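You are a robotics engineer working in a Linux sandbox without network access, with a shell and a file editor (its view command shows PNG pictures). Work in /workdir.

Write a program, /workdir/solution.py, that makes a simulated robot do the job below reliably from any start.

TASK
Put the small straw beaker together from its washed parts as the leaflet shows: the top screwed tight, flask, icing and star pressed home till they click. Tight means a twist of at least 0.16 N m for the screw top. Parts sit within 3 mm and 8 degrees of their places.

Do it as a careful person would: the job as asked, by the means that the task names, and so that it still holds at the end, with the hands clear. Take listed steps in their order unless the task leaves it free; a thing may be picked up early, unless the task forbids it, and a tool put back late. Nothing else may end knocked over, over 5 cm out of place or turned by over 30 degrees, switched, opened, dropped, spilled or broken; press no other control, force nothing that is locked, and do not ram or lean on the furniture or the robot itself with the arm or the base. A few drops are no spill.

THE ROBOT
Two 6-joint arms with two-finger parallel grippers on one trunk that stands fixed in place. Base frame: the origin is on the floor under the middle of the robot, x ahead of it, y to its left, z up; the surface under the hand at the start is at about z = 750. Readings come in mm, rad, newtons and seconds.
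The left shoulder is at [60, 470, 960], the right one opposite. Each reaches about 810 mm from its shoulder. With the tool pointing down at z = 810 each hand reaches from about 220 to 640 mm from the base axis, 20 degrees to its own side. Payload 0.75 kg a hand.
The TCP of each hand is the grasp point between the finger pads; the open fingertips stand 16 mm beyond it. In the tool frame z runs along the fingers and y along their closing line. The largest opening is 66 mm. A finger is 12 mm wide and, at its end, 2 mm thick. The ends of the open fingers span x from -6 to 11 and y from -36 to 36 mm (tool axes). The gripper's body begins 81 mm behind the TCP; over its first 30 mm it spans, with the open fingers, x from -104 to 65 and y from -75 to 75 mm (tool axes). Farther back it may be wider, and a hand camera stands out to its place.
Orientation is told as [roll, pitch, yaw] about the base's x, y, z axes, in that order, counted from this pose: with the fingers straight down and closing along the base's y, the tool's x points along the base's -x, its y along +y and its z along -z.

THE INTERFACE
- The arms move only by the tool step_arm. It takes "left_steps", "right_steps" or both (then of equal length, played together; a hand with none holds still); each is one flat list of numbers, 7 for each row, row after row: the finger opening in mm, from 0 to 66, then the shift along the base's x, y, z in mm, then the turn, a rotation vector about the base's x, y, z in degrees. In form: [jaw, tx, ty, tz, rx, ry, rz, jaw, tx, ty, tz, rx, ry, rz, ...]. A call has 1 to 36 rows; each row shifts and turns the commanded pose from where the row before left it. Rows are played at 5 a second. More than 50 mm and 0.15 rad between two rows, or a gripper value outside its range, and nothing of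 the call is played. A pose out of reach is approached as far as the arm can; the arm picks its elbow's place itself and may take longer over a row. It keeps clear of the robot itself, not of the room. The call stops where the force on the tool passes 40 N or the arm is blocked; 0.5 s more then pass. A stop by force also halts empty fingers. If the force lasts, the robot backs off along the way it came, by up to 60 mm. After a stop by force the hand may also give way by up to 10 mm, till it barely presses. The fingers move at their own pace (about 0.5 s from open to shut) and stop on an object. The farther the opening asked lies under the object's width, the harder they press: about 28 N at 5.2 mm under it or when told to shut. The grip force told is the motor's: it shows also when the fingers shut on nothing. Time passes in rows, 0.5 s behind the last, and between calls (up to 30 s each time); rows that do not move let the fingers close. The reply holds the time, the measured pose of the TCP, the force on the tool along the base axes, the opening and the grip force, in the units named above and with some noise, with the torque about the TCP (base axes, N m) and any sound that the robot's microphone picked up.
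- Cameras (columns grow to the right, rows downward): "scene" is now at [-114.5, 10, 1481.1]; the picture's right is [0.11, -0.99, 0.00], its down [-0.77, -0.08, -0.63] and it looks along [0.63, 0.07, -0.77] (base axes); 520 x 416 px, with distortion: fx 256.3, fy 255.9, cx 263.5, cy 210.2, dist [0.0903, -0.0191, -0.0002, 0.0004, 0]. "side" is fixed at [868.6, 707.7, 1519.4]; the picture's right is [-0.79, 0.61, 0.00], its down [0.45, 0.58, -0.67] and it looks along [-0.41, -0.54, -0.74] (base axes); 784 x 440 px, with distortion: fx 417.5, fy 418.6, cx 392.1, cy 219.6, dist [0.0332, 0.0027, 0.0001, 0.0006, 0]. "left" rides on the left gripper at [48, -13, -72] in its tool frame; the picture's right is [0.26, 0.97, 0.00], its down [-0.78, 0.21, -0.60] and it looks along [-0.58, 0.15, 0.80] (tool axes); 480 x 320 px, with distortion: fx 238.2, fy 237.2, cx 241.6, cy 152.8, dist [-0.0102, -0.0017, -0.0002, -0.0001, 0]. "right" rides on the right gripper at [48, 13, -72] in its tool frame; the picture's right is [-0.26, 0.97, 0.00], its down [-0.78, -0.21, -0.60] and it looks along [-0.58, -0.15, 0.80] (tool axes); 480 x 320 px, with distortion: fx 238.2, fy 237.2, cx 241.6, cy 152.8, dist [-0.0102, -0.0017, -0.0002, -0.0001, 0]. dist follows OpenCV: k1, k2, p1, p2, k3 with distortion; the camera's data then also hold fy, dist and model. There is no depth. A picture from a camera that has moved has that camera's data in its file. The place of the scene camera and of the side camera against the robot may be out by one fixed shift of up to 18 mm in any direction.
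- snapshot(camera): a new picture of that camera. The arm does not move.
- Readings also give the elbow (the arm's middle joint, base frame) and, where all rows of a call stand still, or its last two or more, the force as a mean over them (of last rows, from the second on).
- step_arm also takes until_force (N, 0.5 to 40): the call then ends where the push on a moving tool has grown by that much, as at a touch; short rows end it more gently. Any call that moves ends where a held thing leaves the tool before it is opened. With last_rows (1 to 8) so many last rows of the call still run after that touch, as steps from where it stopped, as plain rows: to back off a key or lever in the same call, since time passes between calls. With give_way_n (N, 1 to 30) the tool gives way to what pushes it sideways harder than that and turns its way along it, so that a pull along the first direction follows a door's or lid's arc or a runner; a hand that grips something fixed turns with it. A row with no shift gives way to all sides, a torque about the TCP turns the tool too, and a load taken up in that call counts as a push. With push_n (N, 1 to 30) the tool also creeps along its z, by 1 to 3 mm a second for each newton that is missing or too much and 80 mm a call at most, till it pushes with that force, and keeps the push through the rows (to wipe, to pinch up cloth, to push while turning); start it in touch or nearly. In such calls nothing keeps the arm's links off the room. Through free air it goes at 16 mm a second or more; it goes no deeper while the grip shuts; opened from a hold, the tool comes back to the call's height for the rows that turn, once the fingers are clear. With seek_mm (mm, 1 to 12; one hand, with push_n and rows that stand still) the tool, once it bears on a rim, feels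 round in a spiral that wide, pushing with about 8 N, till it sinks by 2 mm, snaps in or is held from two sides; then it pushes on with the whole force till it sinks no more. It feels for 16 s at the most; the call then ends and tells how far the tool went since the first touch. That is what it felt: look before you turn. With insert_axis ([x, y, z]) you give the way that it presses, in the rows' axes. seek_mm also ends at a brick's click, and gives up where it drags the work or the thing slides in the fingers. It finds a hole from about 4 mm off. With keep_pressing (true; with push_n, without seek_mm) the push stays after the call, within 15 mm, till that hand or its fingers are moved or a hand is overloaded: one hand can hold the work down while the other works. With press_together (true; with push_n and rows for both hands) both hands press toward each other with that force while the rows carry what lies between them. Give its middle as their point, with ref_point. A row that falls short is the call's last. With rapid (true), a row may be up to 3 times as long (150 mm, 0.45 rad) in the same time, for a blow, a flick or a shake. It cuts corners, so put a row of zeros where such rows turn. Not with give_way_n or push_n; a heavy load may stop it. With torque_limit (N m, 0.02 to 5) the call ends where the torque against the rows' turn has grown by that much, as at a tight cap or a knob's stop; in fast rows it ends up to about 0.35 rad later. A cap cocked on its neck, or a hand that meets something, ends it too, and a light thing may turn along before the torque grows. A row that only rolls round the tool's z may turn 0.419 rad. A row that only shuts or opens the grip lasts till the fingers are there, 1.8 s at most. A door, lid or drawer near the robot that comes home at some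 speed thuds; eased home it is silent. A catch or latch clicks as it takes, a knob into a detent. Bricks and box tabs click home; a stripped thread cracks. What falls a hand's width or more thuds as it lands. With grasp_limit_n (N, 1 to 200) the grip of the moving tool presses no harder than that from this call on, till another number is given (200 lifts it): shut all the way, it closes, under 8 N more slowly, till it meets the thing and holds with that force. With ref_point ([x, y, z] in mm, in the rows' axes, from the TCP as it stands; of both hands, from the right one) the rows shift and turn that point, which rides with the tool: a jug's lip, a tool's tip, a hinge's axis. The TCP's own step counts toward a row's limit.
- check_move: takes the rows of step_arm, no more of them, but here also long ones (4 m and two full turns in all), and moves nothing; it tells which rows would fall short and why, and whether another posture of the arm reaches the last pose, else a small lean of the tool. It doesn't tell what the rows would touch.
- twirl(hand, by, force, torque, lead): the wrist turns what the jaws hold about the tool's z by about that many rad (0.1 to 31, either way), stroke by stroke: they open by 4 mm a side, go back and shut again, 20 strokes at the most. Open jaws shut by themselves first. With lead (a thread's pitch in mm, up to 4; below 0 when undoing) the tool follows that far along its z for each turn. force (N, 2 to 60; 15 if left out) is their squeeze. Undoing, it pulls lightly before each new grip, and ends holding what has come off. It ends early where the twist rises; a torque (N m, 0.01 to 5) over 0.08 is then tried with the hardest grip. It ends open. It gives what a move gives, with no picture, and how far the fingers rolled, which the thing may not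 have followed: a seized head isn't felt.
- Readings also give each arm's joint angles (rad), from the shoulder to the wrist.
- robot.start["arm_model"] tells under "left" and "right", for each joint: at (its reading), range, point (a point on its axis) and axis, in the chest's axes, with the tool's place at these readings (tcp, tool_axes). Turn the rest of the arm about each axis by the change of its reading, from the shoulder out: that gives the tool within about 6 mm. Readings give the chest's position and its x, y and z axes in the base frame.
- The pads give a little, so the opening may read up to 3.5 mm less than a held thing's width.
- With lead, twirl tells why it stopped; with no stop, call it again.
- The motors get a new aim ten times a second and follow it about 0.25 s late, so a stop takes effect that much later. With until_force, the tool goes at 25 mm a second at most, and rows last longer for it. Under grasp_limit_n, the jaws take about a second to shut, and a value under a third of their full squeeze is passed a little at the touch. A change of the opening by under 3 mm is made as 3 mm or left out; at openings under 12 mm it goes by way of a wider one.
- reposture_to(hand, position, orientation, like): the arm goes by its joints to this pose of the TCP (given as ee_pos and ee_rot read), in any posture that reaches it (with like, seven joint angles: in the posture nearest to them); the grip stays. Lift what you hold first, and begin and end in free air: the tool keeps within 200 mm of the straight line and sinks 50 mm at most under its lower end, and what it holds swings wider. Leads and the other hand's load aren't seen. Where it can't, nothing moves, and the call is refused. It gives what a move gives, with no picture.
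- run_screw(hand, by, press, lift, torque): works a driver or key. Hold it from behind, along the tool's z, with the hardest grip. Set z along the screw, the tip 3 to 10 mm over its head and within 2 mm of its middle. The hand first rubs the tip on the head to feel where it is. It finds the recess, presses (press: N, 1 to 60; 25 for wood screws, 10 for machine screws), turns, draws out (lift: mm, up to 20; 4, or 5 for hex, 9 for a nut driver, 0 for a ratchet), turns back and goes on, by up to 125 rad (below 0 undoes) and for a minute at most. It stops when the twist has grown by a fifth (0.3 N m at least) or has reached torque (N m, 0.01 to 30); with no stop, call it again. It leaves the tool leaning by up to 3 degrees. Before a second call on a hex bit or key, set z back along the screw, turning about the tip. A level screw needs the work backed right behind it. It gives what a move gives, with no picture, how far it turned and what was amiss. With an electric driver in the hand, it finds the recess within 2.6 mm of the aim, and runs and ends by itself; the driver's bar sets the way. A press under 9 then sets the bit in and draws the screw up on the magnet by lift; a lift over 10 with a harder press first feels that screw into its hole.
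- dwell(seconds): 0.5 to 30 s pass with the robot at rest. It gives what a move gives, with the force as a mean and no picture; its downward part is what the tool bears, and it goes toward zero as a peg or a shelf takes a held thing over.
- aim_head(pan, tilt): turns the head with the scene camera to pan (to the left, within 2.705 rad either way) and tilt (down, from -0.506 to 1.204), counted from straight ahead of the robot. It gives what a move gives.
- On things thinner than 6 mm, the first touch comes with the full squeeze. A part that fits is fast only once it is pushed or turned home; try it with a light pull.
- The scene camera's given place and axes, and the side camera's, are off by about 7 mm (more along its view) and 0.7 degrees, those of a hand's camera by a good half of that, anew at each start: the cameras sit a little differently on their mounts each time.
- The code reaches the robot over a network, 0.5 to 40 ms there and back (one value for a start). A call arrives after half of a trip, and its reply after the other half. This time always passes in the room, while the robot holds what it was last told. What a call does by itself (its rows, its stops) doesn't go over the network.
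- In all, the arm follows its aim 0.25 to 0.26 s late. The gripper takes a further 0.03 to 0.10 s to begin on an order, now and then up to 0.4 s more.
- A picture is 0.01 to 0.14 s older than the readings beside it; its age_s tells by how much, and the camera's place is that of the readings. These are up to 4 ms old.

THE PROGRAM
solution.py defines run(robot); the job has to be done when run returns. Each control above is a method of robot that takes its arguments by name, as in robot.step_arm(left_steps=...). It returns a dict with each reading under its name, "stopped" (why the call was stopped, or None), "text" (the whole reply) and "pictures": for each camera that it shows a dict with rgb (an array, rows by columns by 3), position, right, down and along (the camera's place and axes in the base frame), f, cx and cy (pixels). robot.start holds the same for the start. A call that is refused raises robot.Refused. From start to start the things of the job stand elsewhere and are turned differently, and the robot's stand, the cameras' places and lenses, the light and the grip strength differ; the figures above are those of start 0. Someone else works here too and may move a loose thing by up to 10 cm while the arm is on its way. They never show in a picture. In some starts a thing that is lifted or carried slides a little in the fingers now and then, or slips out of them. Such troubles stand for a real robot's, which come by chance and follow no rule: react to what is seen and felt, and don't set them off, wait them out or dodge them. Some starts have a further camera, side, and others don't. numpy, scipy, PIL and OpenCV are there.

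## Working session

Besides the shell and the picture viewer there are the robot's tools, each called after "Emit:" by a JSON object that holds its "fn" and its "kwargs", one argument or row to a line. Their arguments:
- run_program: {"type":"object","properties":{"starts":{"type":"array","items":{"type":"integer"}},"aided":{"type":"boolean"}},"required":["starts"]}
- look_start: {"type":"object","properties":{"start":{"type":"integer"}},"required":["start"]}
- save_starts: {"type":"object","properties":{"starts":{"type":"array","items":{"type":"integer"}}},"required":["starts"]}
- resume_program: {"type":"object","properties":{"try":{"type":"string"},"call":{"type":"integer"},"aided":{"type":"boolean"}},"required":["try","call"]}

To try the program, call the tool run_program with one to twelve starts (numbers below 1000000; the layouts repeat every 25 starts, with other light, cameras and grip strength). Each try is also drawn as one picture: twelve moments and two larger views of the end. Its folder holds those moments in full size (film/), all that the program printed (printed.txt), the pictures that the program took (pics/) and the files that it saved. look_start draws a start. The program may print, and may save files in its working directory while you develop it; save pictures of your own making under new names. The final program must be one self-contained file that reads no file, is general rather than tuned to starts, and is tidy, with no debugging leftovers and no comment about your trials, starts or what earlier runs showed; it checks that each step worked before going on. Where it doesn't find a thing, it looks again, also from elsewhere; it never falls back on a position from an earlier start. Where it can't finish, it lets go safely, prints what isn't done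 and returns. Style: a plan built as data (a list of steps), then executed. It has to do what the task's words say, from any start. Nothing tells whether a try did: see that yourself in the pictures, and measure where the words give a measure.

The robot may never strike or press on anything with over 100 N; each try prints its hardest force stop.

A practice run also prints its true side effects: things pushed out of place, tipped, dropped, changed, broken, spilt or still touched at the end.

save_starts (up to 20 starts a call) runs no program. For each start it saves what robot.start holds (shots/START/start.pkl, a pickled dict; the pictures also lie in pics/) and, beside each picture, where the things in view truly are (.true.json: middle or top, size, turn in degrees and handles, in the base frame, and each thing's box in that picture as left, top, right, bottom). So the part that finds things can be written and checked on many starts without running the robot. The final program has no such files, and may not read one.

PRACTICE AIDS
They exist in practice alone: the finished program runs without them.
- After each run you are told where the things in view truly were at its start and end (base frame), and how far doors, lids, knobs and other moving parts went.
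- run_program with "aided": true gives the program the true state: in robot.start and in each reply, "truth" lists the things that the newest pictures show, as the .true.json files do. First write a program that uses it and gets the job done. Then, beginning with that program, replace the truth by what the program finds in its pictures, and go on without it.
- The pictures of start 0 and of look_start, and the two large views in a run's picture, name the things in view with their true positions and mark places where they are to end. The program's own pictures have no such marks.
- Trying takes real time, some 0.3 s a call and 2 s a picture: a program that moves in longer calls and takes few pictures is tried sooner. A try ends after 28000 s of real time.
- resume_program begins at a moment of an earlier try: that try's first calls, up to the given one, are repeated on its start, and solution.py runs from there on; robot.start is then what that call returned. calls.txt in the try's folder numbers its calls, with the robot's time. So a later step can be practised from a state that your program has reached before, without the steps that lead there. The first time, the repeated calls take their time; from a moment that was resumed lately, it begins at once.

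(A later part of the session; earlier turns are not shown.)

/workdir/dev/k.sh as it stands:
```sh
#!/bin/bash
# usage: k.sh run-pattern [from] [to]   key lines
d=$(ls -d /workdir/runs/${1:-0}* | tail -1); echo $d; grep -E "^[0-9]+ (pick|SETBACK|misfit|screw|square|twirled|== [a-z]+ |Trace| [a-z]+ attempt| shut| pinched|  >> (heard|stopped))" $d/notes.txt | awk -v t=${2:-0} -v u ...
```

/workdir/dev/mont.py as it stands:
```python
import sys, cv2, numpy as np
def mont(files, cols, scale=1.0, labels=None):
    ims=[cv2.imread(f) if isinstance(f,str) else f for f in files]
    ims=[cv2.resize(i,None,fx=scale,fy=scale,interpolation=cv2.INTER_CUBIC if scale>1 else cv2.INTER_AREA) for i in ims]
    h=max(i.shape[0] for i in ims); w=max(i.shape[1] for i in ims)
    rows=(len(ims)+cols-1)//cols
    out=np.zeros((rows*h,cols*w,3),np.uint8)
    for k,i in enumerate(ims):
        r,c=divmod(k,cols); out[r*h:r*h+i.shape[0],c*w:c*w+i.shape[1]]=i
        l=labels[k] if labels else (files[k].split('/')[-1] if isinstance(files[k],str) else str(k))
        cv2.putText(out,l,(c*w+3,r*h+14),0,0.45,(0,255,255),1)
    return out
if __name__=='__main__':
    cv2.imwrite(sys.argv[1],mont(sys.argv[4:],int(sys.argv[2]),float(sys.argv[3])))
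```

```bash
cd /workdir; dev/k.sh 076_start530 0 700; awk '/== flask/{p=1} /== band/{exit} p' runs/076_start530/notes.txt | grep -v -E "guess" | cut -c1-175 | awk '/flask attempt/{q=1} q||/ m[0-9]+ /' | head -150
```

```text
/workdir/runs/076_start530

0 == boot call 0 real 125
64 == surveyed call 26 real 393 | 64 pick boot left cost 0.9 lean 0 open 32 | shut 6.9 | misfit boot [0.1 0. 0.4] support 0.86
129 == flask call 62 real 461 | 129 pick flask left cost 5.4 lean 70 open 66.0 | 137 pick flask left cost 7.8 lean -70 open 66.0 | shut 50.4 | flask attempt: 26.8 of 30.3 left; [-0.4 0.8 0. ] | hop attempt 0: 27.6 | hop attempt 1: 25.7 | hop attempt 2: 28.5 | hop attempt 3: 28.2 | misfit flask [17.7 0.3 1.5] support 0.68 | misfit flask [10.8 0.6 0.5] closer look 0.67 | 255 pick press right cost 0.6 lean 10 steadied False | misfit flask [11. 0.3 1.5] support 0.59 | misfit flask [2. 0.2 0.3] closer look 0.78
298 SETBACK flask: the flask is not home | 300 pick press right cost 0.6 lean 10 steadied False | misfit flask [11. 0.8 2.1] support 0.62 | misfit flask [2.2 0.5 0.5] closer look 0.82
339 SETBACK flask: the flask is not home | 341 pick press right cost 0.6 lean 10 steadied False | misfit flask [11.3 0.9 1.5] support 0.56 | misfit flask [2.1 0.3 0.6] closer look 0.79
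381 == band call 315 real 831 | 381 pick band left cost 0.8 lean 0 open 27 | shut 2.1 | band attempt: 4.4 of 7.7 left; [-0.3 0. 0. ] | misfit band [4.8 1.6 0.5] support 0.00 | misfit band [39.1 3.3 0.4] closer look 0.09
458 SETBACK band: the band is not seen in its place | misfit band [26.5 3.7 1. ] closer look 0.10
591 SETBACK band: the band is nowhere to be seen | misfit band [38.3 2.4 1. ] closer look 0.09
137   m019 0.05 flask at [427.7 190.6 776. ] tilt 90.0 d [-0.5  3.1  0. ] [-0.   0.  -8.1] sq -0.00 true-est [68.4 52.8 -0.1] tilt 90
146   m020 0.71 flask at [525.4 224.5 773.4] tilt 87.1 d [2.9 0.8 0.4] [ 1.6 -2.5 -0.5] sq -0.00 true-est [-18.8  -9.1  -0.7] tilt 90
162   m021 0.46 flask at [523.9 223.6 851. ] tilt 89.3 d [ 0.7  0.1 -1. ] [0.3 0.6 0.2] sq 0.00 true-est [-18.9  -9.5   1.3] tilt 90
186   m024 0.43 flask at [299.2  -1.1 804.1] tilt 2.3 d [ 1.9  0.2 -1.9] [-0.1  2.4  0. ] sq 0.00 true-est [ -3.2   0.7 -19.6] tilt 175
186   m024 0.75 boot at [ 2.992e+02 -6.000e-01  7.507e+02] tilt 0.3 d [-0.6 -1.5  0.7] [ 0.3 -0.1  0. ] sq -0.00 true-est [-3.2  0.7 -1.4] tilt 0
186   m024 0.46 flask at [ 2.992e+02 -6.000e-01  8.072e+02] tilt 4.6 d [ 2.1 -0.  -1.6] [-3.1  1.9  1.2] sq -0.00 true-est [ -4.8  -2.  -22.5] tilt 175
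186   m024 0.72 flask at [298.8  -1.1 808.9] tilt 5.4 d [ 1.4 -0.  -0.9] [-2.   0.9  0.8] sq -0.00 true-est [ -4.9  -2.3 -24.1] tilt 175
186   m024 0.76 boot at [ 2.993e+02 -2.000e-01  7.502e+02] tilt 0.3 d [0.1 0.4 0.2] [ 0.2 -0.2  0. ] sq 0.00 true-est [-3.3  0.2 -0.9] tilt 0
196  flask attempt: 26.8 of 30.3 left; [-0.4  0.8  0. ]
196    glide ahead 27.8 off [-0.4  0.8  0. ] twist 0.0 push 1.9
197    met at 27.6 push 5.4 free 1.3
197  hop attempt 0: 27.6
197    glide ahead 3.7 off [1.1 0.6 0. ] twist 0.0 push 1.5
198    glide ahead 4.2 off [0.6 0.2 0. ] twist 0.0 push 1.8
199    glide ahead 2.3 off [0.3 0.2 0. ] twist 0.0 push 1.8
200    glide ahead 1.7 off [-0.1  0.2  0. ] twist 0.0 push 2.6
200    glide ahead 0.2 off [0.1 0.3 0. ] twist 0.0 push 2.7
200    glide ahead 29.9 off [0.1 0.3 0. ] twist 0.0 push -2.7
201    glide ahead 29.2 off [-0.2  0.7  0. ] twist 0.0 push 0.2
202    glide ahead 25.8 off [0.8 0.  0. ] twist 0.0 push 1.8
202    glide ahead 25.7 off [0.8 0.2 0. ] twist 0.0 push 5.3
204    met at 25.7 push 9.2 free 1.8
204  hop attempt 1: 25.7
204    glide ahead 2.5 off [-0.6  2.2  0. ] twist 1.0 push -3.2
205    glide ahead 2.4 off [-0.5  2.4  0. ] twist 0.0 push -2.9
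205    glide ahead 2.6 off [-0.8  1.7  0. ] twist 0.0 push -3.2
206    glide ahead 2.4 off [-1.3  1.   0. ] twist 0.0 push -0.7
207    glide ahead 2.8 off [-0.6 -0.2  0. ] twist 0.0 push 0.6
207    glide ahead 2.5 off [-0.4 -0.9  0. ] twist 0.0 push 0.6
208    glide ahead 2.5 off [-0.3 -1.2  0. ] twist 0.0 push 0.2
209    glide ahead 2.5 off [-0.3 -1.3  0. ] twist 0.0 push -0.1
210    glide ahead 2.3 off [ 0.  -2.3  0. ] twist 0.0 push 1.5
210    glide ahead 2.3 off [-0.  -2.6  0. ] twist 0.0 push 1.3
211    glide ahead 2.6 off [ 0.5 -3.3  0. ] twist 0.0 push 0.9
212    glide ahead 2.6 off [ 0.7 -3.7  0. ] twist 0.0 push 2.0
212    glide ahead 1.7 off [ 0.8 -4.2  0. ] twist 0.0 push 2.0
213    glide ahead 0.0 off [-0.7 -2.8  0. ] twist 0.0 push 0.4
214    glide ahead -1.4 off [-1.2 -0.7  0. ] twist 0.0 push -0.1
215    glide ahead -1.3 off [-1.3  0.4  0. ] twist 0.0 push -1.7
215    glide ahead -1.3 off [-1.2  0.8  0. ] twist 0.0 push -0.3
216    glide ahead -0.7 off [-0.7  0.8  0. ] twist 0.0 push -1.0
216    glide ahead 29.0 off [-0.7  0.8  0. ] twist 0.0 push 1.0
218    met at 28.5 push 6.0 free 1.8
218  hop attempt 2: 28.5
218    glide ahead 2.5 off [ 0.2 -1.   0. ] twist 0.0 push -1.2
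218    glide ahead 2.8 off [ 0.6 -1.   0. ] twist 0.0 push -0.7
219    glide ahead 2.9 off [ 0.7 -1.1  0. ] twist 0.0 push 0.0
220    glide ahead 2.9 off [ 0.8 -1.3  0. ] twist 0.0 push 0.7
220    glide ahead 2.9 off [ 1.  -1.7  0. ] twist 0.0 push 2.0
221    glide ahead 2.2 off [ 1.2 -1.6  0. ] twist 0.0 push 3.8
222    glide ahead 2.4 off [ 1.3 -1.9  0. ] twist 0.0 push -0.1
222    glide ahead 1.2 off [ 1.4 -0.3  0. ] twist 0.0 push -0.4
223    glide ahead 0.6 off [0.7 0.3 0. ] twist 0.0 push 0.4
223    glide ahead 30.4 off [0.7 0.3 0. ] twist 0.0 push -0.4
224    glide ahead 30.4 off [0.1 1.5 0. ] twist 0.0 push 1.8
225    glide ahead 28.6 off [0.3 1.6 0. ] twist 0.0 push 5.0
225    glide ahead 28.4 off [-0.2  2.8  0. ] twist 0.0 push 5.2
227    met at 28.2 push 11.2 free 1.8
227  hop attempt 3: 28.2
228    press 3 left 24.9 off [-0.5  4.2  0. ] force [ 1.2 -2.1  6.9]
228    press 6 left 24.7 off [-0.8  2.   0. ] force [ 2.6 -3.  12.6]
229    press 9 left 24.8 off [-1.2  0.6  0. ] force [ 2.6 -5.8 16. ]
230    press 12 left 24.8 off [-1.7 -0.6  0. ] force [ 2.  -4.8 19.9]
230    press 15 left 24.8 off [-1.7 -1.2  0. ] force [ 1.8 -6.5 24.4]
231    press 18 left 24.8 off [-1.7 -1.4  0. ] force [ 3.9 -8.4 26. ]
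232    press 21 left 23.1 off [-1.5 -1.6  0. ] force [ 3.2 -8.4 27.3]
233    press 24 left 22.8 off [-1.7 -3.   0. ] force [ 2.8 -8.8 29.3]
234    press 27 left 21.8 off [-1.9 -3.4  0. ] force [ 3.8 -7.9 29.6]
234    press 30 left 18.7 off [-2.  -3.6  0. ] force [ 3.4 -8.9 30.9]
237    glide ahead 22.0 off [-0. -0.  0.] twist 0.0 push -1.2
238    glide ahead 19.5 off [ 2.3 -4.5  4.5] twist 1.2 push 1.0
238    glide ahead 14.4 off [ 1.3 -5.   5.9] twist 1.5 push 0.9
239    glide ahead 13.1 off [ 1.2 -2.8  3. ] twist 1.1 push -0.6
240    glide ahead 7.5 off [ 0.6 -0.4  0. ] twist 0.0 push 2.6
240    glide ahead 3.0 off [-0.8  0.5 -0.1] twist 0.0 push 2.1
241    glide ahead 1.1 off [ 0.1  0.9 -1.3] twist 0.0 push 0.9
242    glide ahead -0.0 off [-0.4  0.8 -0.8] twist 0.0 push 1.8
243   m026 0.68 flask at [298.8  -2.  773.3] tilt 1.0 d [-3.2 -0.8 -2. ] [-0.5 -2.2 -3.1] sq 0.00 true-est [ -3.5   0.1 -17.8] tilt 180
243   m026 0.74 boot at [299.6  -0.9 750.6] tilt 0.5 d [ 0.1 -0.9  0.6] [ 0.4 -0.3 -0. ] sq 0.00 true-est [-3.5  0.1 -1.2] tilt 0
243 misfit flask [17.7  0.3  1.5] support 0.68
255   m028 0.88 boot at [ 3.016e+02 -6.000e-01  7.496e+02] tilt 0.3 d [ 2.2 -0.5 -0.4] [ 0.2 -0.3  0. ] sq 0.00 true-est [-5.6 -0.4 -0.2] tilt 0
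255   m028 0.66 flask at [300.8  -1.7 756.9] tilt 0.5 d [-0.5 -0.5  2.2] [-0.3  0.5  0.5] sq 0.00 true-est [-5.3  0.5 -1.4] tilt 180
255   m028 0.93 boot at [301.8  -0.8 749.7] tilt 0.4 d [ 0.1 -0.3 -0.3] [ 0.3 -0.3  0. ] sq 0.00 true-est [-5.7 -0.1 -0.3] tilt 0
255   m028 0.67 flask at [301.   -1.4 765.5] tilt 0.1 d [-0.5 -0.5  2.8] [-0.3  0.1  0.7] sq -0.00 true-est [ -4.9   0.3 -10. ] tilt 180
255   m028 0.93 boot at [ 3.016e+02 -5.000e-01  7.497e+02] tilt 0.5 d [-0.2 -0.1 -0.3] [ 0.3 -0.4  0. ] sq 0.00 true-est [-5.5 -0.4 -0.3] tilt 0
255   m028 0.62 flask at [301.   -1.5 772. ] tilt 0.3 d [-0.5 -0.4  1.4] [-0.4  0.1  1. ] sq -0.00 true-est [ -5.    0.2 -16.5] tilt 180
255   m028 0.92 boot at [ 3.017e+02 -6.000e-01  7.497e+02] tilt 0.5 d [-0.1 -0.1 -0.3] [ 0.3 -0.3  0. ] sq 0.00 true-est [-5.6 -0.3 -0.3] tilt 0
255   m028 0.59 flask at [301.2  -1.4 781. ] tilt 0.3 d [-0.8 -0.5  2.3] [-0.1 -0.3  0. ] sq 0.00 true-est [ -4.8   0.5 -25.5] tilt 180
255   m028 0.93 boot at [ 3.018e+02 -7.000e-01  7.497e+02] tilt 0.5 d [-0.  -0.2 -0.3] [ 0.3 -0.3  0. ] sq -0.00 true-est [-5.6 -0.2 -0.3] tilt 0
255   m028 0.58 flask at [300.9  -3.6 787.8] tilt 1.6 d [-0.2 -0.7  0.9] [-1.7  0.3  0.5] sq -0.00 true-est [ -5.1   0.8 -32.3] tilt 180
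255   m028 0.94 boot at [301.5  -0.8 749.9] tilt 0.5 d [-0.3 -0.4 -0.1] [ 0.3 -0.4  0. ] sq 0.00 true-est [-5.4 -0.1 -0.5] tilt 0
255 misfit flask [10.8  0.6  0.5] closer look 0.67
255 pick press right cost 0.6 lean 10 steadied False
262   m030 0.47 flask at [300.6  -3.3 766.3] tilt 0.4 d [-0.6 -1.   0.6] [ 0.  -0.3  0.4] sq -0.00 true-est [ -4.7   1.9 -10.8] tilt 180
262   m030 0.78 boot at [301.5  -1.6 749.9] tilt 0.1 d [-0.1 -1.  -0.1] [ 0.1 -0.   0. ] sq -0.00 true-est [-5.5  0.6 -0.5] tilt 0
262    glide ahead 31.2 off [ 3.3 -1.5  0. ] twist 0.0 push -1.1
263    glide ahead 13.0 off [ 0.6 -0.9  0. ] twist 0.0 push -0.1
264    glide ahead 4.5 off [ 0.3 -0.6  0. ] twist 0.0 push 0.9
265    glide ahead 1.6 off [ 0.4 -0.1  0. ] twist 0.0 push 1.4
265    glide ahead 0.1 off [0.3 0.2 0. ] twist 0.0 push 0.4
265    glide ahead 30.5 off [0.3 0.2 0. ] twist 0.0 push 0.4
266    glide ahead 26.4 off [-0.2  0.2  0. ] twist 0.0 push 1.2
267    glide ahead 21.4 off [-0.4  0.3  0. ] twist 0.0 push 1.5
268    glide ahead 16.2 off [-0.7 -0.5  0. ] twist 0.0 push 1.8
268    glide ahead 10.9 off [-0.3  0.4  0. ] twist 0.0 push 1.8
269    glide ahead 6.1 off [-0.7  0.2  0. ] twist 0.0 push 1.3
270    glide ahead 3.0 off [-0.3  0.7  0. ] twist 0.0 push 1.2
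271    glide ahead 2.9 off [-0.4  0.5  0. ] twist 0.0 push 3.1
272    met at 3.2 push 8.6 free 1.2
272   truth boot [296.0, -1.0, 767.0] 0° [750.0, 785.0]
273    press 3 left 1.0 off [-0.4  0.7  0. ] force [-0.2  0.3  9.7]
274    press 6 left 0.9 off [-0.5  0.5  0. ] force [-0.1 -1.3 10.4]
274    press 9 left 0.8 off [-0.5  0.6  0. ] force [ 0.8  0.2 12.9]
275    press 12 left 0.8 off [-0.3  0.7  0. ] force [ 0.  -1.1 16.8]
276    press 15 left 0.8 off [-0.4  0.5  0. ] force [-0.2 -0.7 17.4]
276    press 18 left 0.8 off [-0.4  0.5  0. ] force [ 0.  -1.3 18.5]
277    press 21 left 0.8 off [-0.4  0.5  0. ] force [-0.3 -1.5 19.5]
278    press 24 left 0.8 off [-0.4  0.6  0. ] force [ 0.7  0.1 24.1]
278    press 27 left 0.7 off [-0.4  0.5  0. ] force [ 1.   0.2 26.3]
279    press 30 left 0.7 off [-0.4  0.5  0. ] force [ 1.   0.1 25.4]
280    press 33 left 0.7 off [-0.3  0.7  0. ] force [ 0.4 -0.3 28.9]
281    press 36 left 0.7 off [-0.4  0.5  0. ] force [ 2.   0.7 31.3]
281    press 39 left 0.7 off [-0.4  0.5  0. ] force [ 1.4 -0.2 34. ]
282    glide ahead 33.2 off [0.6 2.  0. ] twist 0.9 push -2.1
283    glide ahead 31.9 off [2.6 1.6 0. ] twist 0.9 push 0.6
284    glide ahead 28.4 off [3.  2.2 0. ] twist 1.3 push 1.8
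285    glide ahead 21.8 off [ 2.3 -0.1  0. ] twist 1.2 push 0.8
285    glide ahead 18.8 off [ 1.6 -0.4  0. ] twist 1.3 push 1.1
286    glide ahead 11.3 off [ 1.1 -1.   0. ] twist 0.7 push 2.0
287    glide ahead 4.0 off [-0.  -1.2  0. ] twist 0.0 push 0.8
288    glide ahead 0.7 off [-0.2 -1.6  0. ] twist 0.0 push 1.4
289   m033 0.59 flask at [3.017e+02 1.000e-01 7.659e+02] tilt 1.6 d [ 0.1  0.5 -0.4] [ 1.8 -0.7 -0.4] sq -0.00 true-est [ -4.9   0.6 -10.3] tilt 180
289   m033 0.71 boot at [301.6  -0.8 749.8] tilt 0.1 d [ 0.1  0.7 -0.2] [ 0.1 -0.  -0. ] sq -0.00 true-est [-5.6 -0.1 -0.5] tilt 0
289 misfit flask [11.   0.3  1.5] support 0.59
298   m035 0.90 boot at [ 3.017e+02 -7.000e-01  7.496e+02] tilt 0.4 d [ 0.2  0.8 -0.4] [ 0.2 -0.3  0. ] sq -0.00 true-est [-5.6 -0.2 -0.2] tilt 0
298   m035 0.70 flask at [301.3  -1.1 756.7] tilt 0.2 d [-0.5 -0.2  2. ] [-0.1 -0.2  1.2] sq 0.00 true-est [-5.1  0.2 -1.2] tilt 180
298   m035 0.95 boot at [301.6  -0.8 749.7] tilt 0.5 d [-0.2 -0.2 -0.3] [ 0.4 -0.3  0. ] sq 0.00 true-est [-5.5 -0.1 -0.4] tilt 0
298 misfit flask [2.  0.2 0.3] closer look 0.78
298 SETBACK flask: the flask is not home
298 == setback223 call 223 cpu 92 real 726
300 pick press right cost 0.6 lean 10 steadied False
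305   m037 0.58 flask at [301.8  -1.1 761.7] tilt 0.7 d [-0.3 -0.5  4.9] [ 0.6 -0.7  0.2] sq -0.00 true-est [-5.1  0.5 -6.2] tilt 180
305   m037 0.80 boot at [301.6  -1.1 749.9] tilt 0.1 d [-0.  -0.3 -0.1] [ 0.1 -0.   0. ] sq 0.00 true-est [-5.6  0.1 -0.5] tilt 0
305    glide ahead 26.6 off [4.9 1.1 0. ] twist 0.0 push 0.1
306    glide ahead 11.2 off [ 1.4 -0.1  0. ] twist 0.0 push 0.6
307    glide ahead 3.5 off [-0.3 -0.7  0. ] twist 0.0 push 1.3
308    glide ahead 2.9 off [-0.2 -0.2  0. ] twist 0.0 push 0.3
308    glide ahead -0.0 off [-0.3  0.1  0. ] twist 0.0 push 0.4
308    glide ahead 25.8 off [-0.3  0.1  0. ] twist 0.0 push 0.4
309    glide ahead 22.0 off [-0.4  0.5  0. ] twist 0.0 push 1.3
```

```bash
cd /workdir; R=runs/076_start530/pics; ls -v $R | grep png | tr '\n' ' ' | cut -c1-700; python dev/mont.py view/b.png 4 0.9 $(ls -v $R/*.png | sed -n 21,44p)
```

```text
000_left.png 000_right.png 000_scene.png 000_side.png 005_left.png 008_left.png 010_left.png 012_left.png 015_left.png 017_left.png 020_right.png 022_right.png 025_right.png 027_right.png 030_right.png 032_right.png 035_left.png 055_left.png 058_left.png 073_left.png 077_left.png 081_left.png 103_left.png 112_right.png 115_right.png 116_left.png 194_left.png 195_right.png 198_right.png 201_right.png 203_right.png 204_left.png 219_left.png 243_right.png 244_left.png 246_right.png 248_right.png 253_right.png 254_left.png 267_left.png 290_right.png 291_left.png 294_right.png 296_right.png 300_right.png 301_left.png 317_left.png 340_right.png 341_left.png 343_right.png 345_right.png 347_left.png
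```

View /workdir/view/b.png

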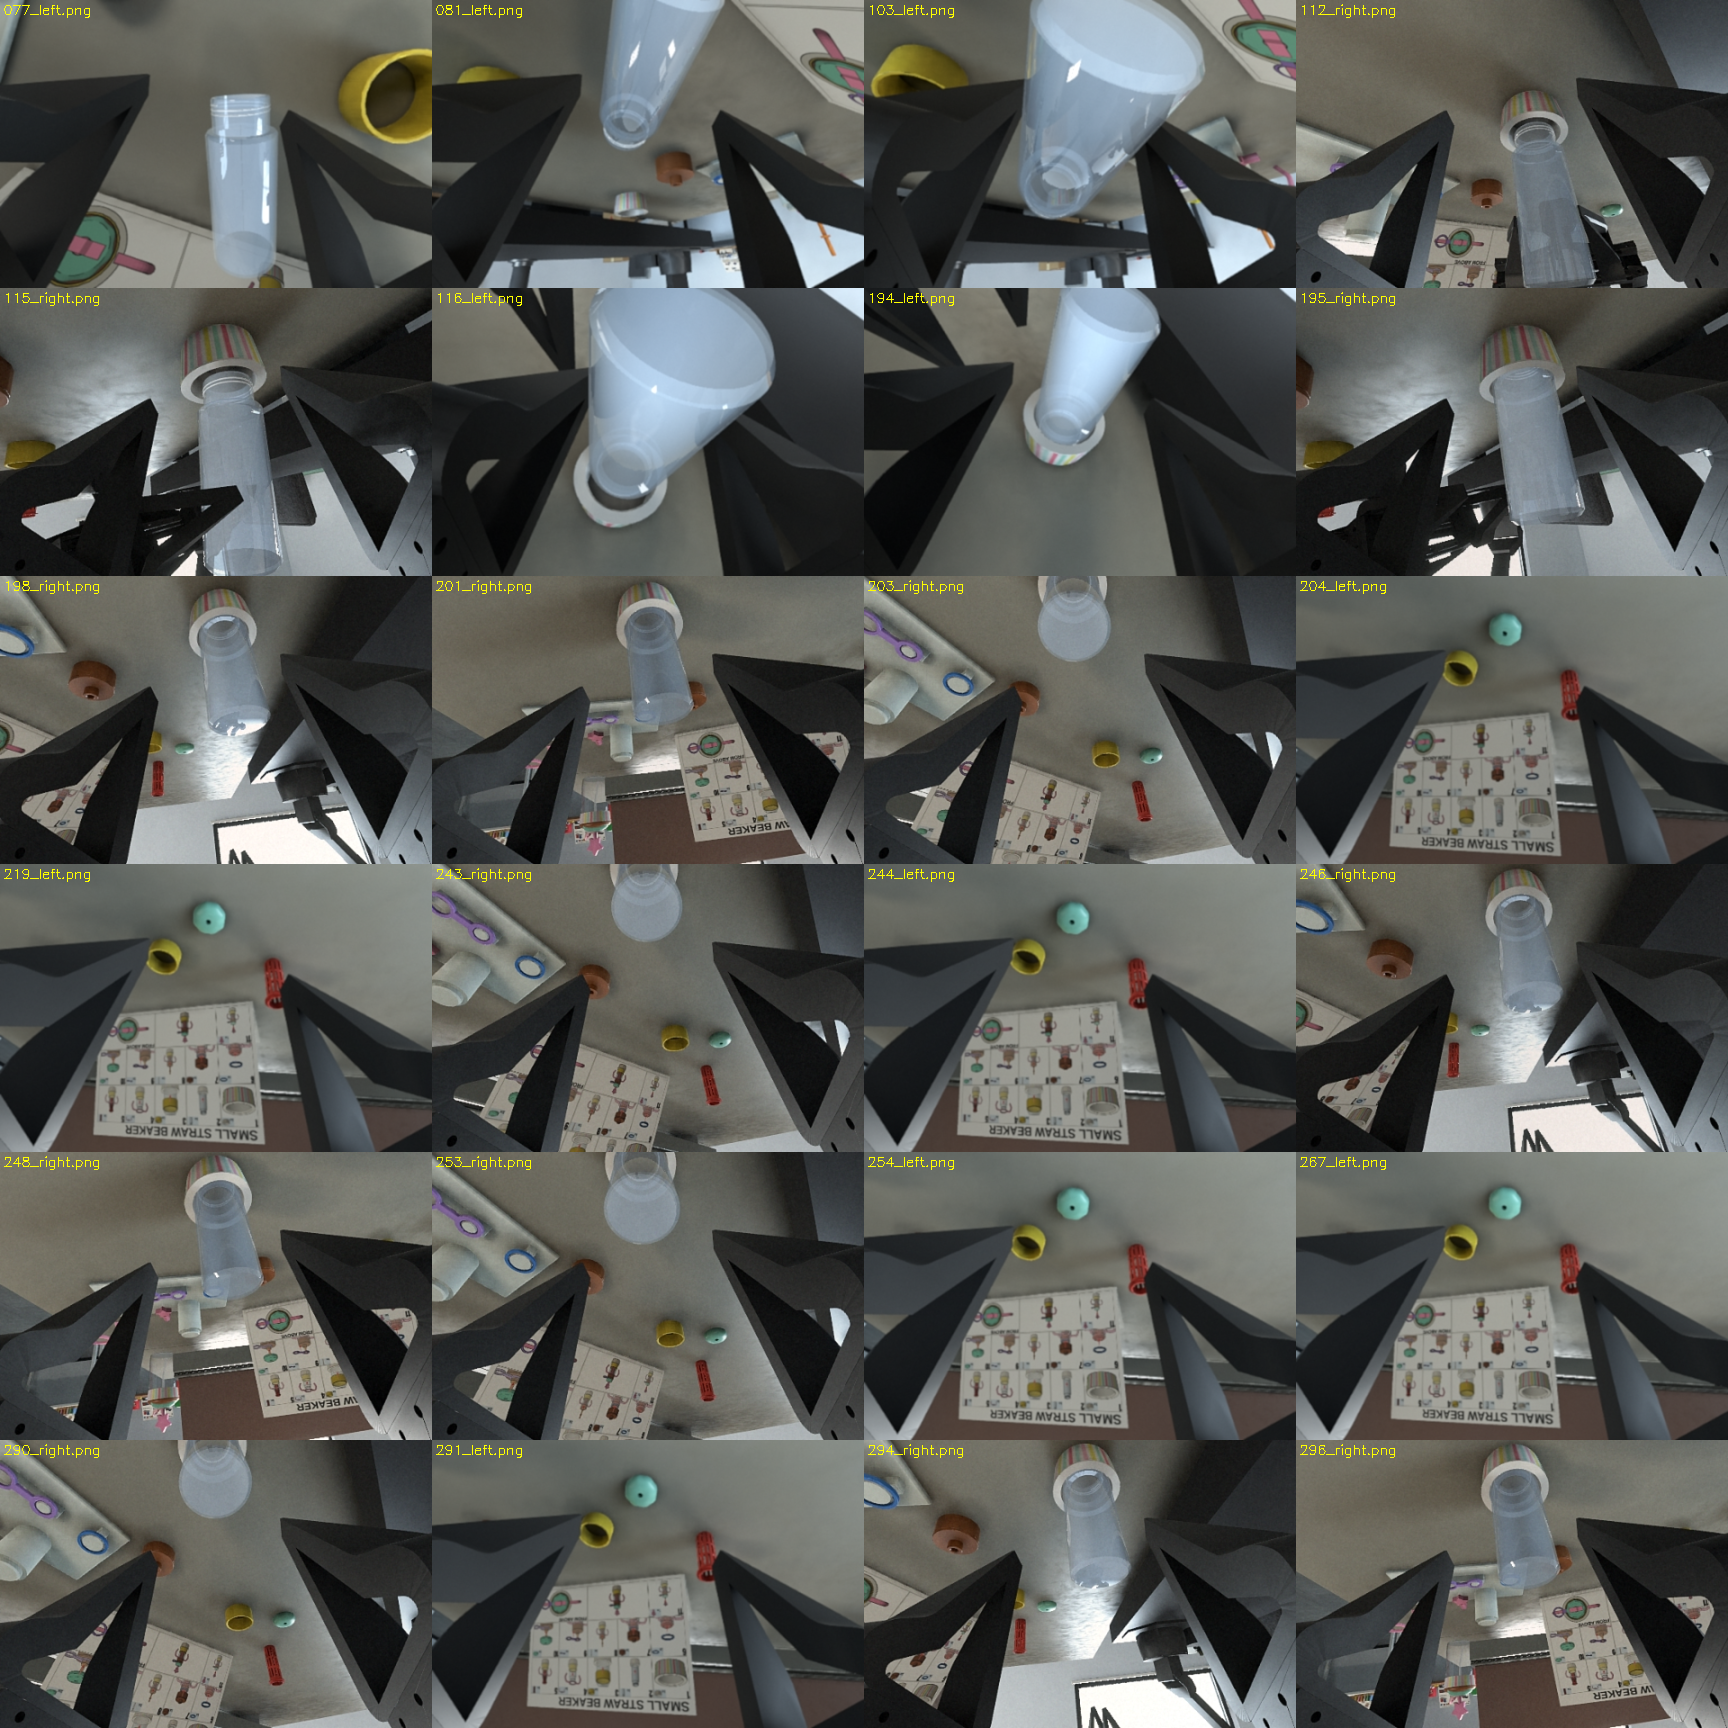

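```bash
cd /workdir && ls && wc -l src/*.py && ls dev && cp -r src dev/bak/src_076 && cat src/d_find.py
```

```text
dev
pics
runs
shots
solution.py
src
start0
view
   191 src/a_geom.py
   188 src/b_parts.py
   335 src/c_vision.py
   240 src/d_find.py
   379 src/e_motion.py
   135 src/f_grasp.py
  1073 src/g_job.py
  2541 total
all.sh
an8.py
an8b.py
an9.py
bak
build.py
c1.py
core.py
cover.py
crop.py
ct1.py
dt.py
e1.py
ed.py
exp8.py
exp9.py
fin.py
fing.py
fitboard.py
fitkin.py
fitshape.py
fk2.py
fk3.py
fk4.py
hooks.py
k.sh
kin0.py
lag.py
lib0.py
m.sh
mis.py
mont.py
n.sh
off.py
plantest.py
pt.sh
run_dev.py
sd.py
shapes.py
sl.sh
sv.py
t1.py
t10.py
t11.py
t12.py
t13.py
t14.py
t15.py
t16.py
t17.py
t18.py
t19.py
t2.py
t20.py
t21.py
t22.py
t23.py
t3.py
t4.py
t5.py
t6.py
t7.py
t8.py
t9.py
tidy.py
top.py
tri.py
truth.py
v1.py
v2.py
x_band.py
x_fresh.py
x_fric.py
x_hull.py
x_loop.py
x_nopeek.py
x_res.py
x_screw.py
x_seal.py
x_sieve.py
x_somepeek.py
x_survey.py
x_yaw.py
zoom.py


# ---------------------------------------------------------------- finding things

WHOLE_TABLE = ((200, -560), (860, 800))
UNSETTLED = (15, 15, 5, 12 * DEG, 12 * DEG, 15 * DEG)
RACKED = (3, 3, 0.5, DEG, DEG, 3 * DEG)
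LANDMARKS = ("band", "top", "icing", "sieve", "seal")


def background(level, hidden):
    """The level round each pixel: a wide median that hidden pixels do not sway."""
    small = cv2.resize(level, None, fx=0.25, fy=0.25, interpolation=cv2.INTER_AREA)
    low, span = small.min(), np.ptp(small) + 1e-3
    steps = np.where(hidden[::4, ::4], np.indices(small.shape).sum(0) % 2, (small - low) / span) * 255
    return cv2.resize(cv2.medianBlur(steps.astype(np.uint8), 41) * (span / 255) + low, level.shape[::-1])


class Evidence:
    """How much each pixel of a view looks like a part, where nothing known is in the picture."""

    def __init__(self, view, part, known=()):
        self.view, self.camera = view, view.camera()
        hidden = cv2.dilate(view.mask(*view.hands, *known), np.ones((5, 5))) > 0
        if part.colour is None:
            level = cv2.GaussianBlur(part.stands_out(view.rgb), None, 1)
            looks = np.clip((level - background(level, hidden)) / 0.35, 0, 1)
        else:
            looks = likeness(view.rgb, part)
        self.map = np.dstack([looks * ~hidden, ~hidden]).astype(np.float32)

    def at(self, points):
        """The likeness and the visibility of points, both weighted by how large they are seen."""
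        seen = apply(inverse(self.camera), points).astype(np.float32)
        pixels = self.view.project(seen).astype(np.float32)
        size = (seen[..., 2:] > 30) * (300 / np.maximum(seen[..., 2:], 250)) ** 2
        return cv2.remap(self.map, pixels, None, cv2.INTER_LINEAR) * size


def middle_of(part):
    return part.sparse.mean(0) * (1 if part.symmetry else Z)


def resting(part, tilt, yaw, floor):
    """The part's pose as it rests on a floor, with its middle over the origin."""
    rotation = turn(yaw * Z) @ turn(tilt * DEG * X)
    return frame([*-(rotation @ middle_of(part))[:2], floor - (part.mesh.vertices @ rotation[2]).min()], rotation)


def likely_spots(evidence, part, tilt, area, floor, count):
    """The points of the area over which the pictures show the most of the part's looks."""
    by_rim = part.rim and tilt == 0
    height = apply(resting(part, tilt, 0, floor), [0, 0, part.rim[1]] if by_rim else middle_of(part))[2]
    grid = np.stack(np.meshgrid(*(np.arange(low, high, 4.0) for low, high in zip(*area)), height), -1)[:, :, 0]
    total = sum(each.at(grid) for each in evidence)
    if by_rim:
        off = np.hypot(*np.mgrid[-14:15, -14:15]) * 4 - part.rim[0]
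        narrow, wide = (np.exp(-(off / width) ** 2) for width in (4, 12))
        share = cv2.filter2D(total[..., 0] / (total[..., 1] + 0.15), -1, narrow / narrow.sum() - 0.9 * wide / wide.sum())
    else:
        total = cv2.GaussianBlur(total, None, part.mesh.radius / 9)
        share = total[..., 0] / (total[..., 1] + 0.15)
    peaks = (share >= cv2.dilate(share, np.ones((15, 15)))) & (share > 0.02)
    return grid[peaks][np.argsort(-share[peaks])[:count]] * [1, 1, 0]


def likely_poses(evidence, part, spot, floor, tilts):
    """For each way to lie, the poses near the spot that cover most of the part's looks, as (share, pose)."""
    points = part.sparse[np.random.default_rng(0).permutation(len(part.sparse))[:70]]
    steps = [0] if part.rim and not any(tilts) else np.linspace(-0.6, 0.6, 11) * part.mesh.radius
    shifts = spot + np.array([(x, y, 0) for x in steps for y in steps])
    evidence = [each for each in evidence if each.at(shifts[None] + floor * Z)[..., 1].any()]
    found = []
    for tilt in tilts if evidence else ():
        period = 2 * np.pi if tilt % 180 else part.symmetry
        poses = [resting(part, tilt, yaw, floor) for yaw in np.arange(0, period + 0.01, 10 * DEG)]
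        clouds = np.vstack([apply(pose, points) + shifts[:, None] for pose in poses])
        total = sum(each.at(clouds) for each in evidence).mean(1).reshape(len(poses), -1, 2)
        share = total[..., 0] / (total[..., 1] + 0.1)
        merit = share * np.sqrt(total[..., 1])
        best = merit.max(1).argmax()
        for k in {best, (best + 18) % 36 if period > np.pi else best}:
            found.append((share[k, merit[k].argmax()], shifted(poses[k], shifts[merit[k].argmax()])))
    return found


def floors_under(part, spot, board):
    """The heights that a part may rest at there, and how flat it may lie on them."""
    beyond = (np.abs(apply(inverse(board.pose), spot)[:2]) - BOARD_HALF).max() if board else np.inf
    if beyond > part.mesh.radius + 15:
        return [TABLE], [RESTING]
    return [TABLE] * bool(beyond > -25) + [TABLE + BOARD_THICKNESS] * bool(beyond < 25), [RESTING, UNSETTLED]


def fitted(views, body, others, reaches=(14, 8, 4, 2)):
    """Fits the body from a rough guess; gives the share of its outline that is borne out."""
    seeing = [view for view in views if view.shows(body)]
    return support(refine(seeing, [body], others, reaches, moving_views=False), body, doubt=20) if seeing else 0


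def locate(views, part, things, area=WHOLE_TABLE):
    """Finds a part that lies loose, among the things known so far; None where nothing fits."""
    others = [body for body in things.values() if body.part is not part]
    masked = [body for body in others if part.colour is None or not (body.part.clear or body.part.name == "board")]
    evidence = [Evidence(view, part, masked) for view in views]
    tried = [(0.0, 0.0, None)]

    def attempt(share, pose, spread):
        body = Body(part, pose, spread)
        tried.append((fitted(views, body, others) - 0.06 * (spread is UNSETTLED), share, body))
        tried.sort(key=lambda entry: -entry[0])
        note(f"    guess {part.name} share {share:.2f} support {[e[0] for e in tried if e[2] is body][0]:.2f} at {body.centre.round()} axis {body.pose[:3, 2].round(2)}")  #dbg

    ways = (part.rests[:1], part.rests[1:]) if part.rim else (part.rests,)
    for tilts, spot in ((tilts, spot) for tilts in ways for spot in likely_spots(evidence, part, tilts[0], area, TABLE, 5)):
        floors, spreads = floors_under(part, spot, things.get("board"))
        guesses = sorted((guess for floor in floors for guess in likely_poses(evidence, part, spot, floor, tilts)),
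                         key=lambda guess: -guess[0])
        for share, pose in guesses[:5]:
            if share > max(0.1, 0.7 * guesses[0][0]):
                for spread in spreads:
                    attempt(share, pose, spread)
        if tried[0][0] > 0.6:
            return tried[0][2]
    random = np.random.default_rng(0)
    for _ in range(24):
        agreed, share, body = tried[0]
        if 0.2 < agreed < 0.6 and UNSETTLED in floors_under(part, body.centre, things.get("board"))[1]:
            jolted = body.anew(UNSETTLED)
            jolted.x[:6] = random.normal(size=6) * [3, 3, 3, 0.25, 0.25, 0.25]
            attempt(share, jolted.pose, UNSETTLED)
    agreed, share, body = tried[0]
    return body if agreed > (0.33 if part.colour and share > 0.3 else 0.48) else None


def sweep(terms, low, high):
    """The pose on the table, with x, y and yaw within bounds, that best suits the terms: (evidence, points, weights)."""
    random = np.random.default_rng(0)
    tries = random.uniform(low, high, (20000, 3))
    for spread in (20, 10, 4, 0):
        merit = 0
        for evidence, points, weights in terms:
            flat = (points[:, :2] @ [1, 1j]) * np.exp(1j * tries[:, 2:]) + tries[:, :2] @ [[1], [1j]]
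            placed = np.dstack([flat.real, flat.imag, 0 * flat.real + points[:, 2] + TABLE])
            total = sum(each.at(placed) for each in evidence)
            merit = merit + ((total[..., 0] - 0.2 * total[..., 1]) / (total[..., 1] + 0.2)) @ weights
        best = tries[np.argsort(-merit)[:40]]
        tries = np.repeat(best, 50, 0) + spread * random.normal(size=(2000, 3)) * [1, 1, 0.006]
    return frame([*best[0, :2], TABLE], turn(best[0, 2] * Z))


def locate_board(views):
    """The board, as a bright oblong with the colours of the racked parts in their places."""
    part = PARTS["board"]
    edge = np.array([(x, y) for x in (-1, -0.4, 0.4, 1) for y in (-1, 0, 1) if abs(x) == 1 or y])
    points = np.vstack([np.c_[edge * (BOARD_HALF + out), np.full(len(edge), height)] for out, height in ((-14, 8), (16, 0))])
    terms = [([Evidence(view, part) for view in views], points, np.repeat([1, -1], len(edge)))]
    for name in ON_BOARD:
        cloud = apply(ON_BOARD[name], PARTS[name].sparse)
        cloud = np.random.default_rng(0).permutation(cloud[cloud[:, 2] > 55 * (name == "straw")])[:8]
        terms.append(([Evidence(view, PARTS[name]) for view in views], cloud, np.ones(len(cloud))))
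    body = Body(part, sweep(terms, (*WHOLE_TABLE[0], -np.pi), (*WHOLE_TABLE[1], np.pi)))
    agreed = fitted(views, body, [])
    note(f"    board {body.centre} {agreed:.2f}")  #dbg
    return body if agreed > 0.35 else None


def locate_racked(views, name, things):
    """A part in its own place on the board; None if it is not there."""
    body = Body(PARTS[name], things["board"].pose @ ON_BOARD[name], RACKED)
    return body if fitted(views, body, [other for other in things.values() if other.part is not body.part]) > 0.3 else None


def locate_leaflet(views, things):
    """The leaflet, as the pose that has the most brightness on its sheet and the least next to it."""
    part = PARTS["leaflet"]
    across, up = np.array([(x, s) for x in (-235, -190, -60, 60, 190, 235) for s in (-25, 20, 150, 280)]).T
    points = np.c_[across, np.where(up > 0, 0.485, 1) * up, np.maximum(0.875 * up, 0)]
    weights = np.where((np.abs(across) < 210) & (up > 0), 1, -1)
    terms = [([Evidence(view, part, things.values()) for view in views], points, weights)]
    body = Body(part, sweep(terms, (400, -400, -2.4), (850, 700, -0.7)))
    agreed = fitted(views, body, list(things.values()))
    note(f"    leaflet {body.centre} {agreed:.2f}")  #dbg
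    return body if agreed > 0.3 else None


def rough_calibration(views):
    """Finds the round, coloured parts in each view alone and brings the arms to agree on where they stand."""
    matches, bodies = [], []
    for part in (PARTS[name] for name in LANDMARKS):
        floor = TABLE + ON_BOARD.get(part.name, np.eye(4))[2, 3]
        sightings = []
        for view in views:
            evidence = [Evidence(view, part)]
            for spot in likely_spots(evidence, part, 0, WHOLE_TABLE, floor, 2):
                for _, pose in likely_poses(evidence, part, spot, floor, [0]):
                    body = Body(part, pose, (20, 20, 8, 3 * DEG, 3 * DEG, 1e-3))
                    found = refine([view], [body], [], (10, 5, 2), moving_views=False)
                    if support(found, body, doubt=12) > 0.45:
                        sightings.append((pose[:3, 3] * [1, 1, 0], found[0]))
        if sightings:
            groups = [{id(m.view): (spot, m) for spot, m in sightings[::-1] if np.linalg.norm(spot - middle) < 55}.values()
                      for middle, _ in sightings]
            spots, group = zip(*max(groups, key=lambda group: sum(m.agreed().sum() for _, m in group)))
            bodies.append(Body(part, shifted(resting(part, 0, 0, floor), np.mean(spots, 0)), (30, 30, *RESTING[2:5], 1e-3)))
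            matches += [replace(m, body=bodies[-1]) for m in group]
            note(f"  landmark {part.name} {len(group)} of {len(sightings)} {[views.index(m.view) for m in group]}")  #dbg
    matches += [match(view, finger, [], 3) for view in views for finger in view.fingers]
    for tolerance in (30, 10, 4, 1.5):
        adjust(matches, [*views[0].calibrations.values(), *bodies], tolerance)
    calibrate(views, bodies, (10, 5, 3))


def calibrate(views, bodies, reaches, others=()):
    """Fits the arms' calibrations and the bodies to all views together."""
    for reach in reaches:
        matches = [match(view, body, [*bodies, *others], reach) for view in views for body in bodies if view.shows(body)]
        matches += [match(view, finger, [], 3) for view in views for finger in view.fingers]
        adjust(matches, [*views[0].calibrations.values(), *bodies, *views], max(reach / 3, 0.5))


def find_things(views):
    """Everything that the views show on the table; calibrates the arms on the way."""
    rough_calibration(views)
    things = {}

    def add(name, body):
        if body:
            things[name] = body

    add("board", locate_board(views))
    add("leaflet", locate_leaflet(views, things))
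    for name in ON_BOARD if "board" in things else ():
        add(name, locate_racked(views, name, things))
    for names in (("band", "top", "icing", "sieve"), ("collar", "star", "flask", "boot", *ON_BOARD)):
        for name in names:
            add(name, things.get(name) or locate(views, PARTS[name], things))
        bodies = [body for name, body in things.items() if name != "leaflet"]
        calibrate(views, bodies, (6, 3, 2), [body for body in things.values() if body not in bodies])
    return things
```

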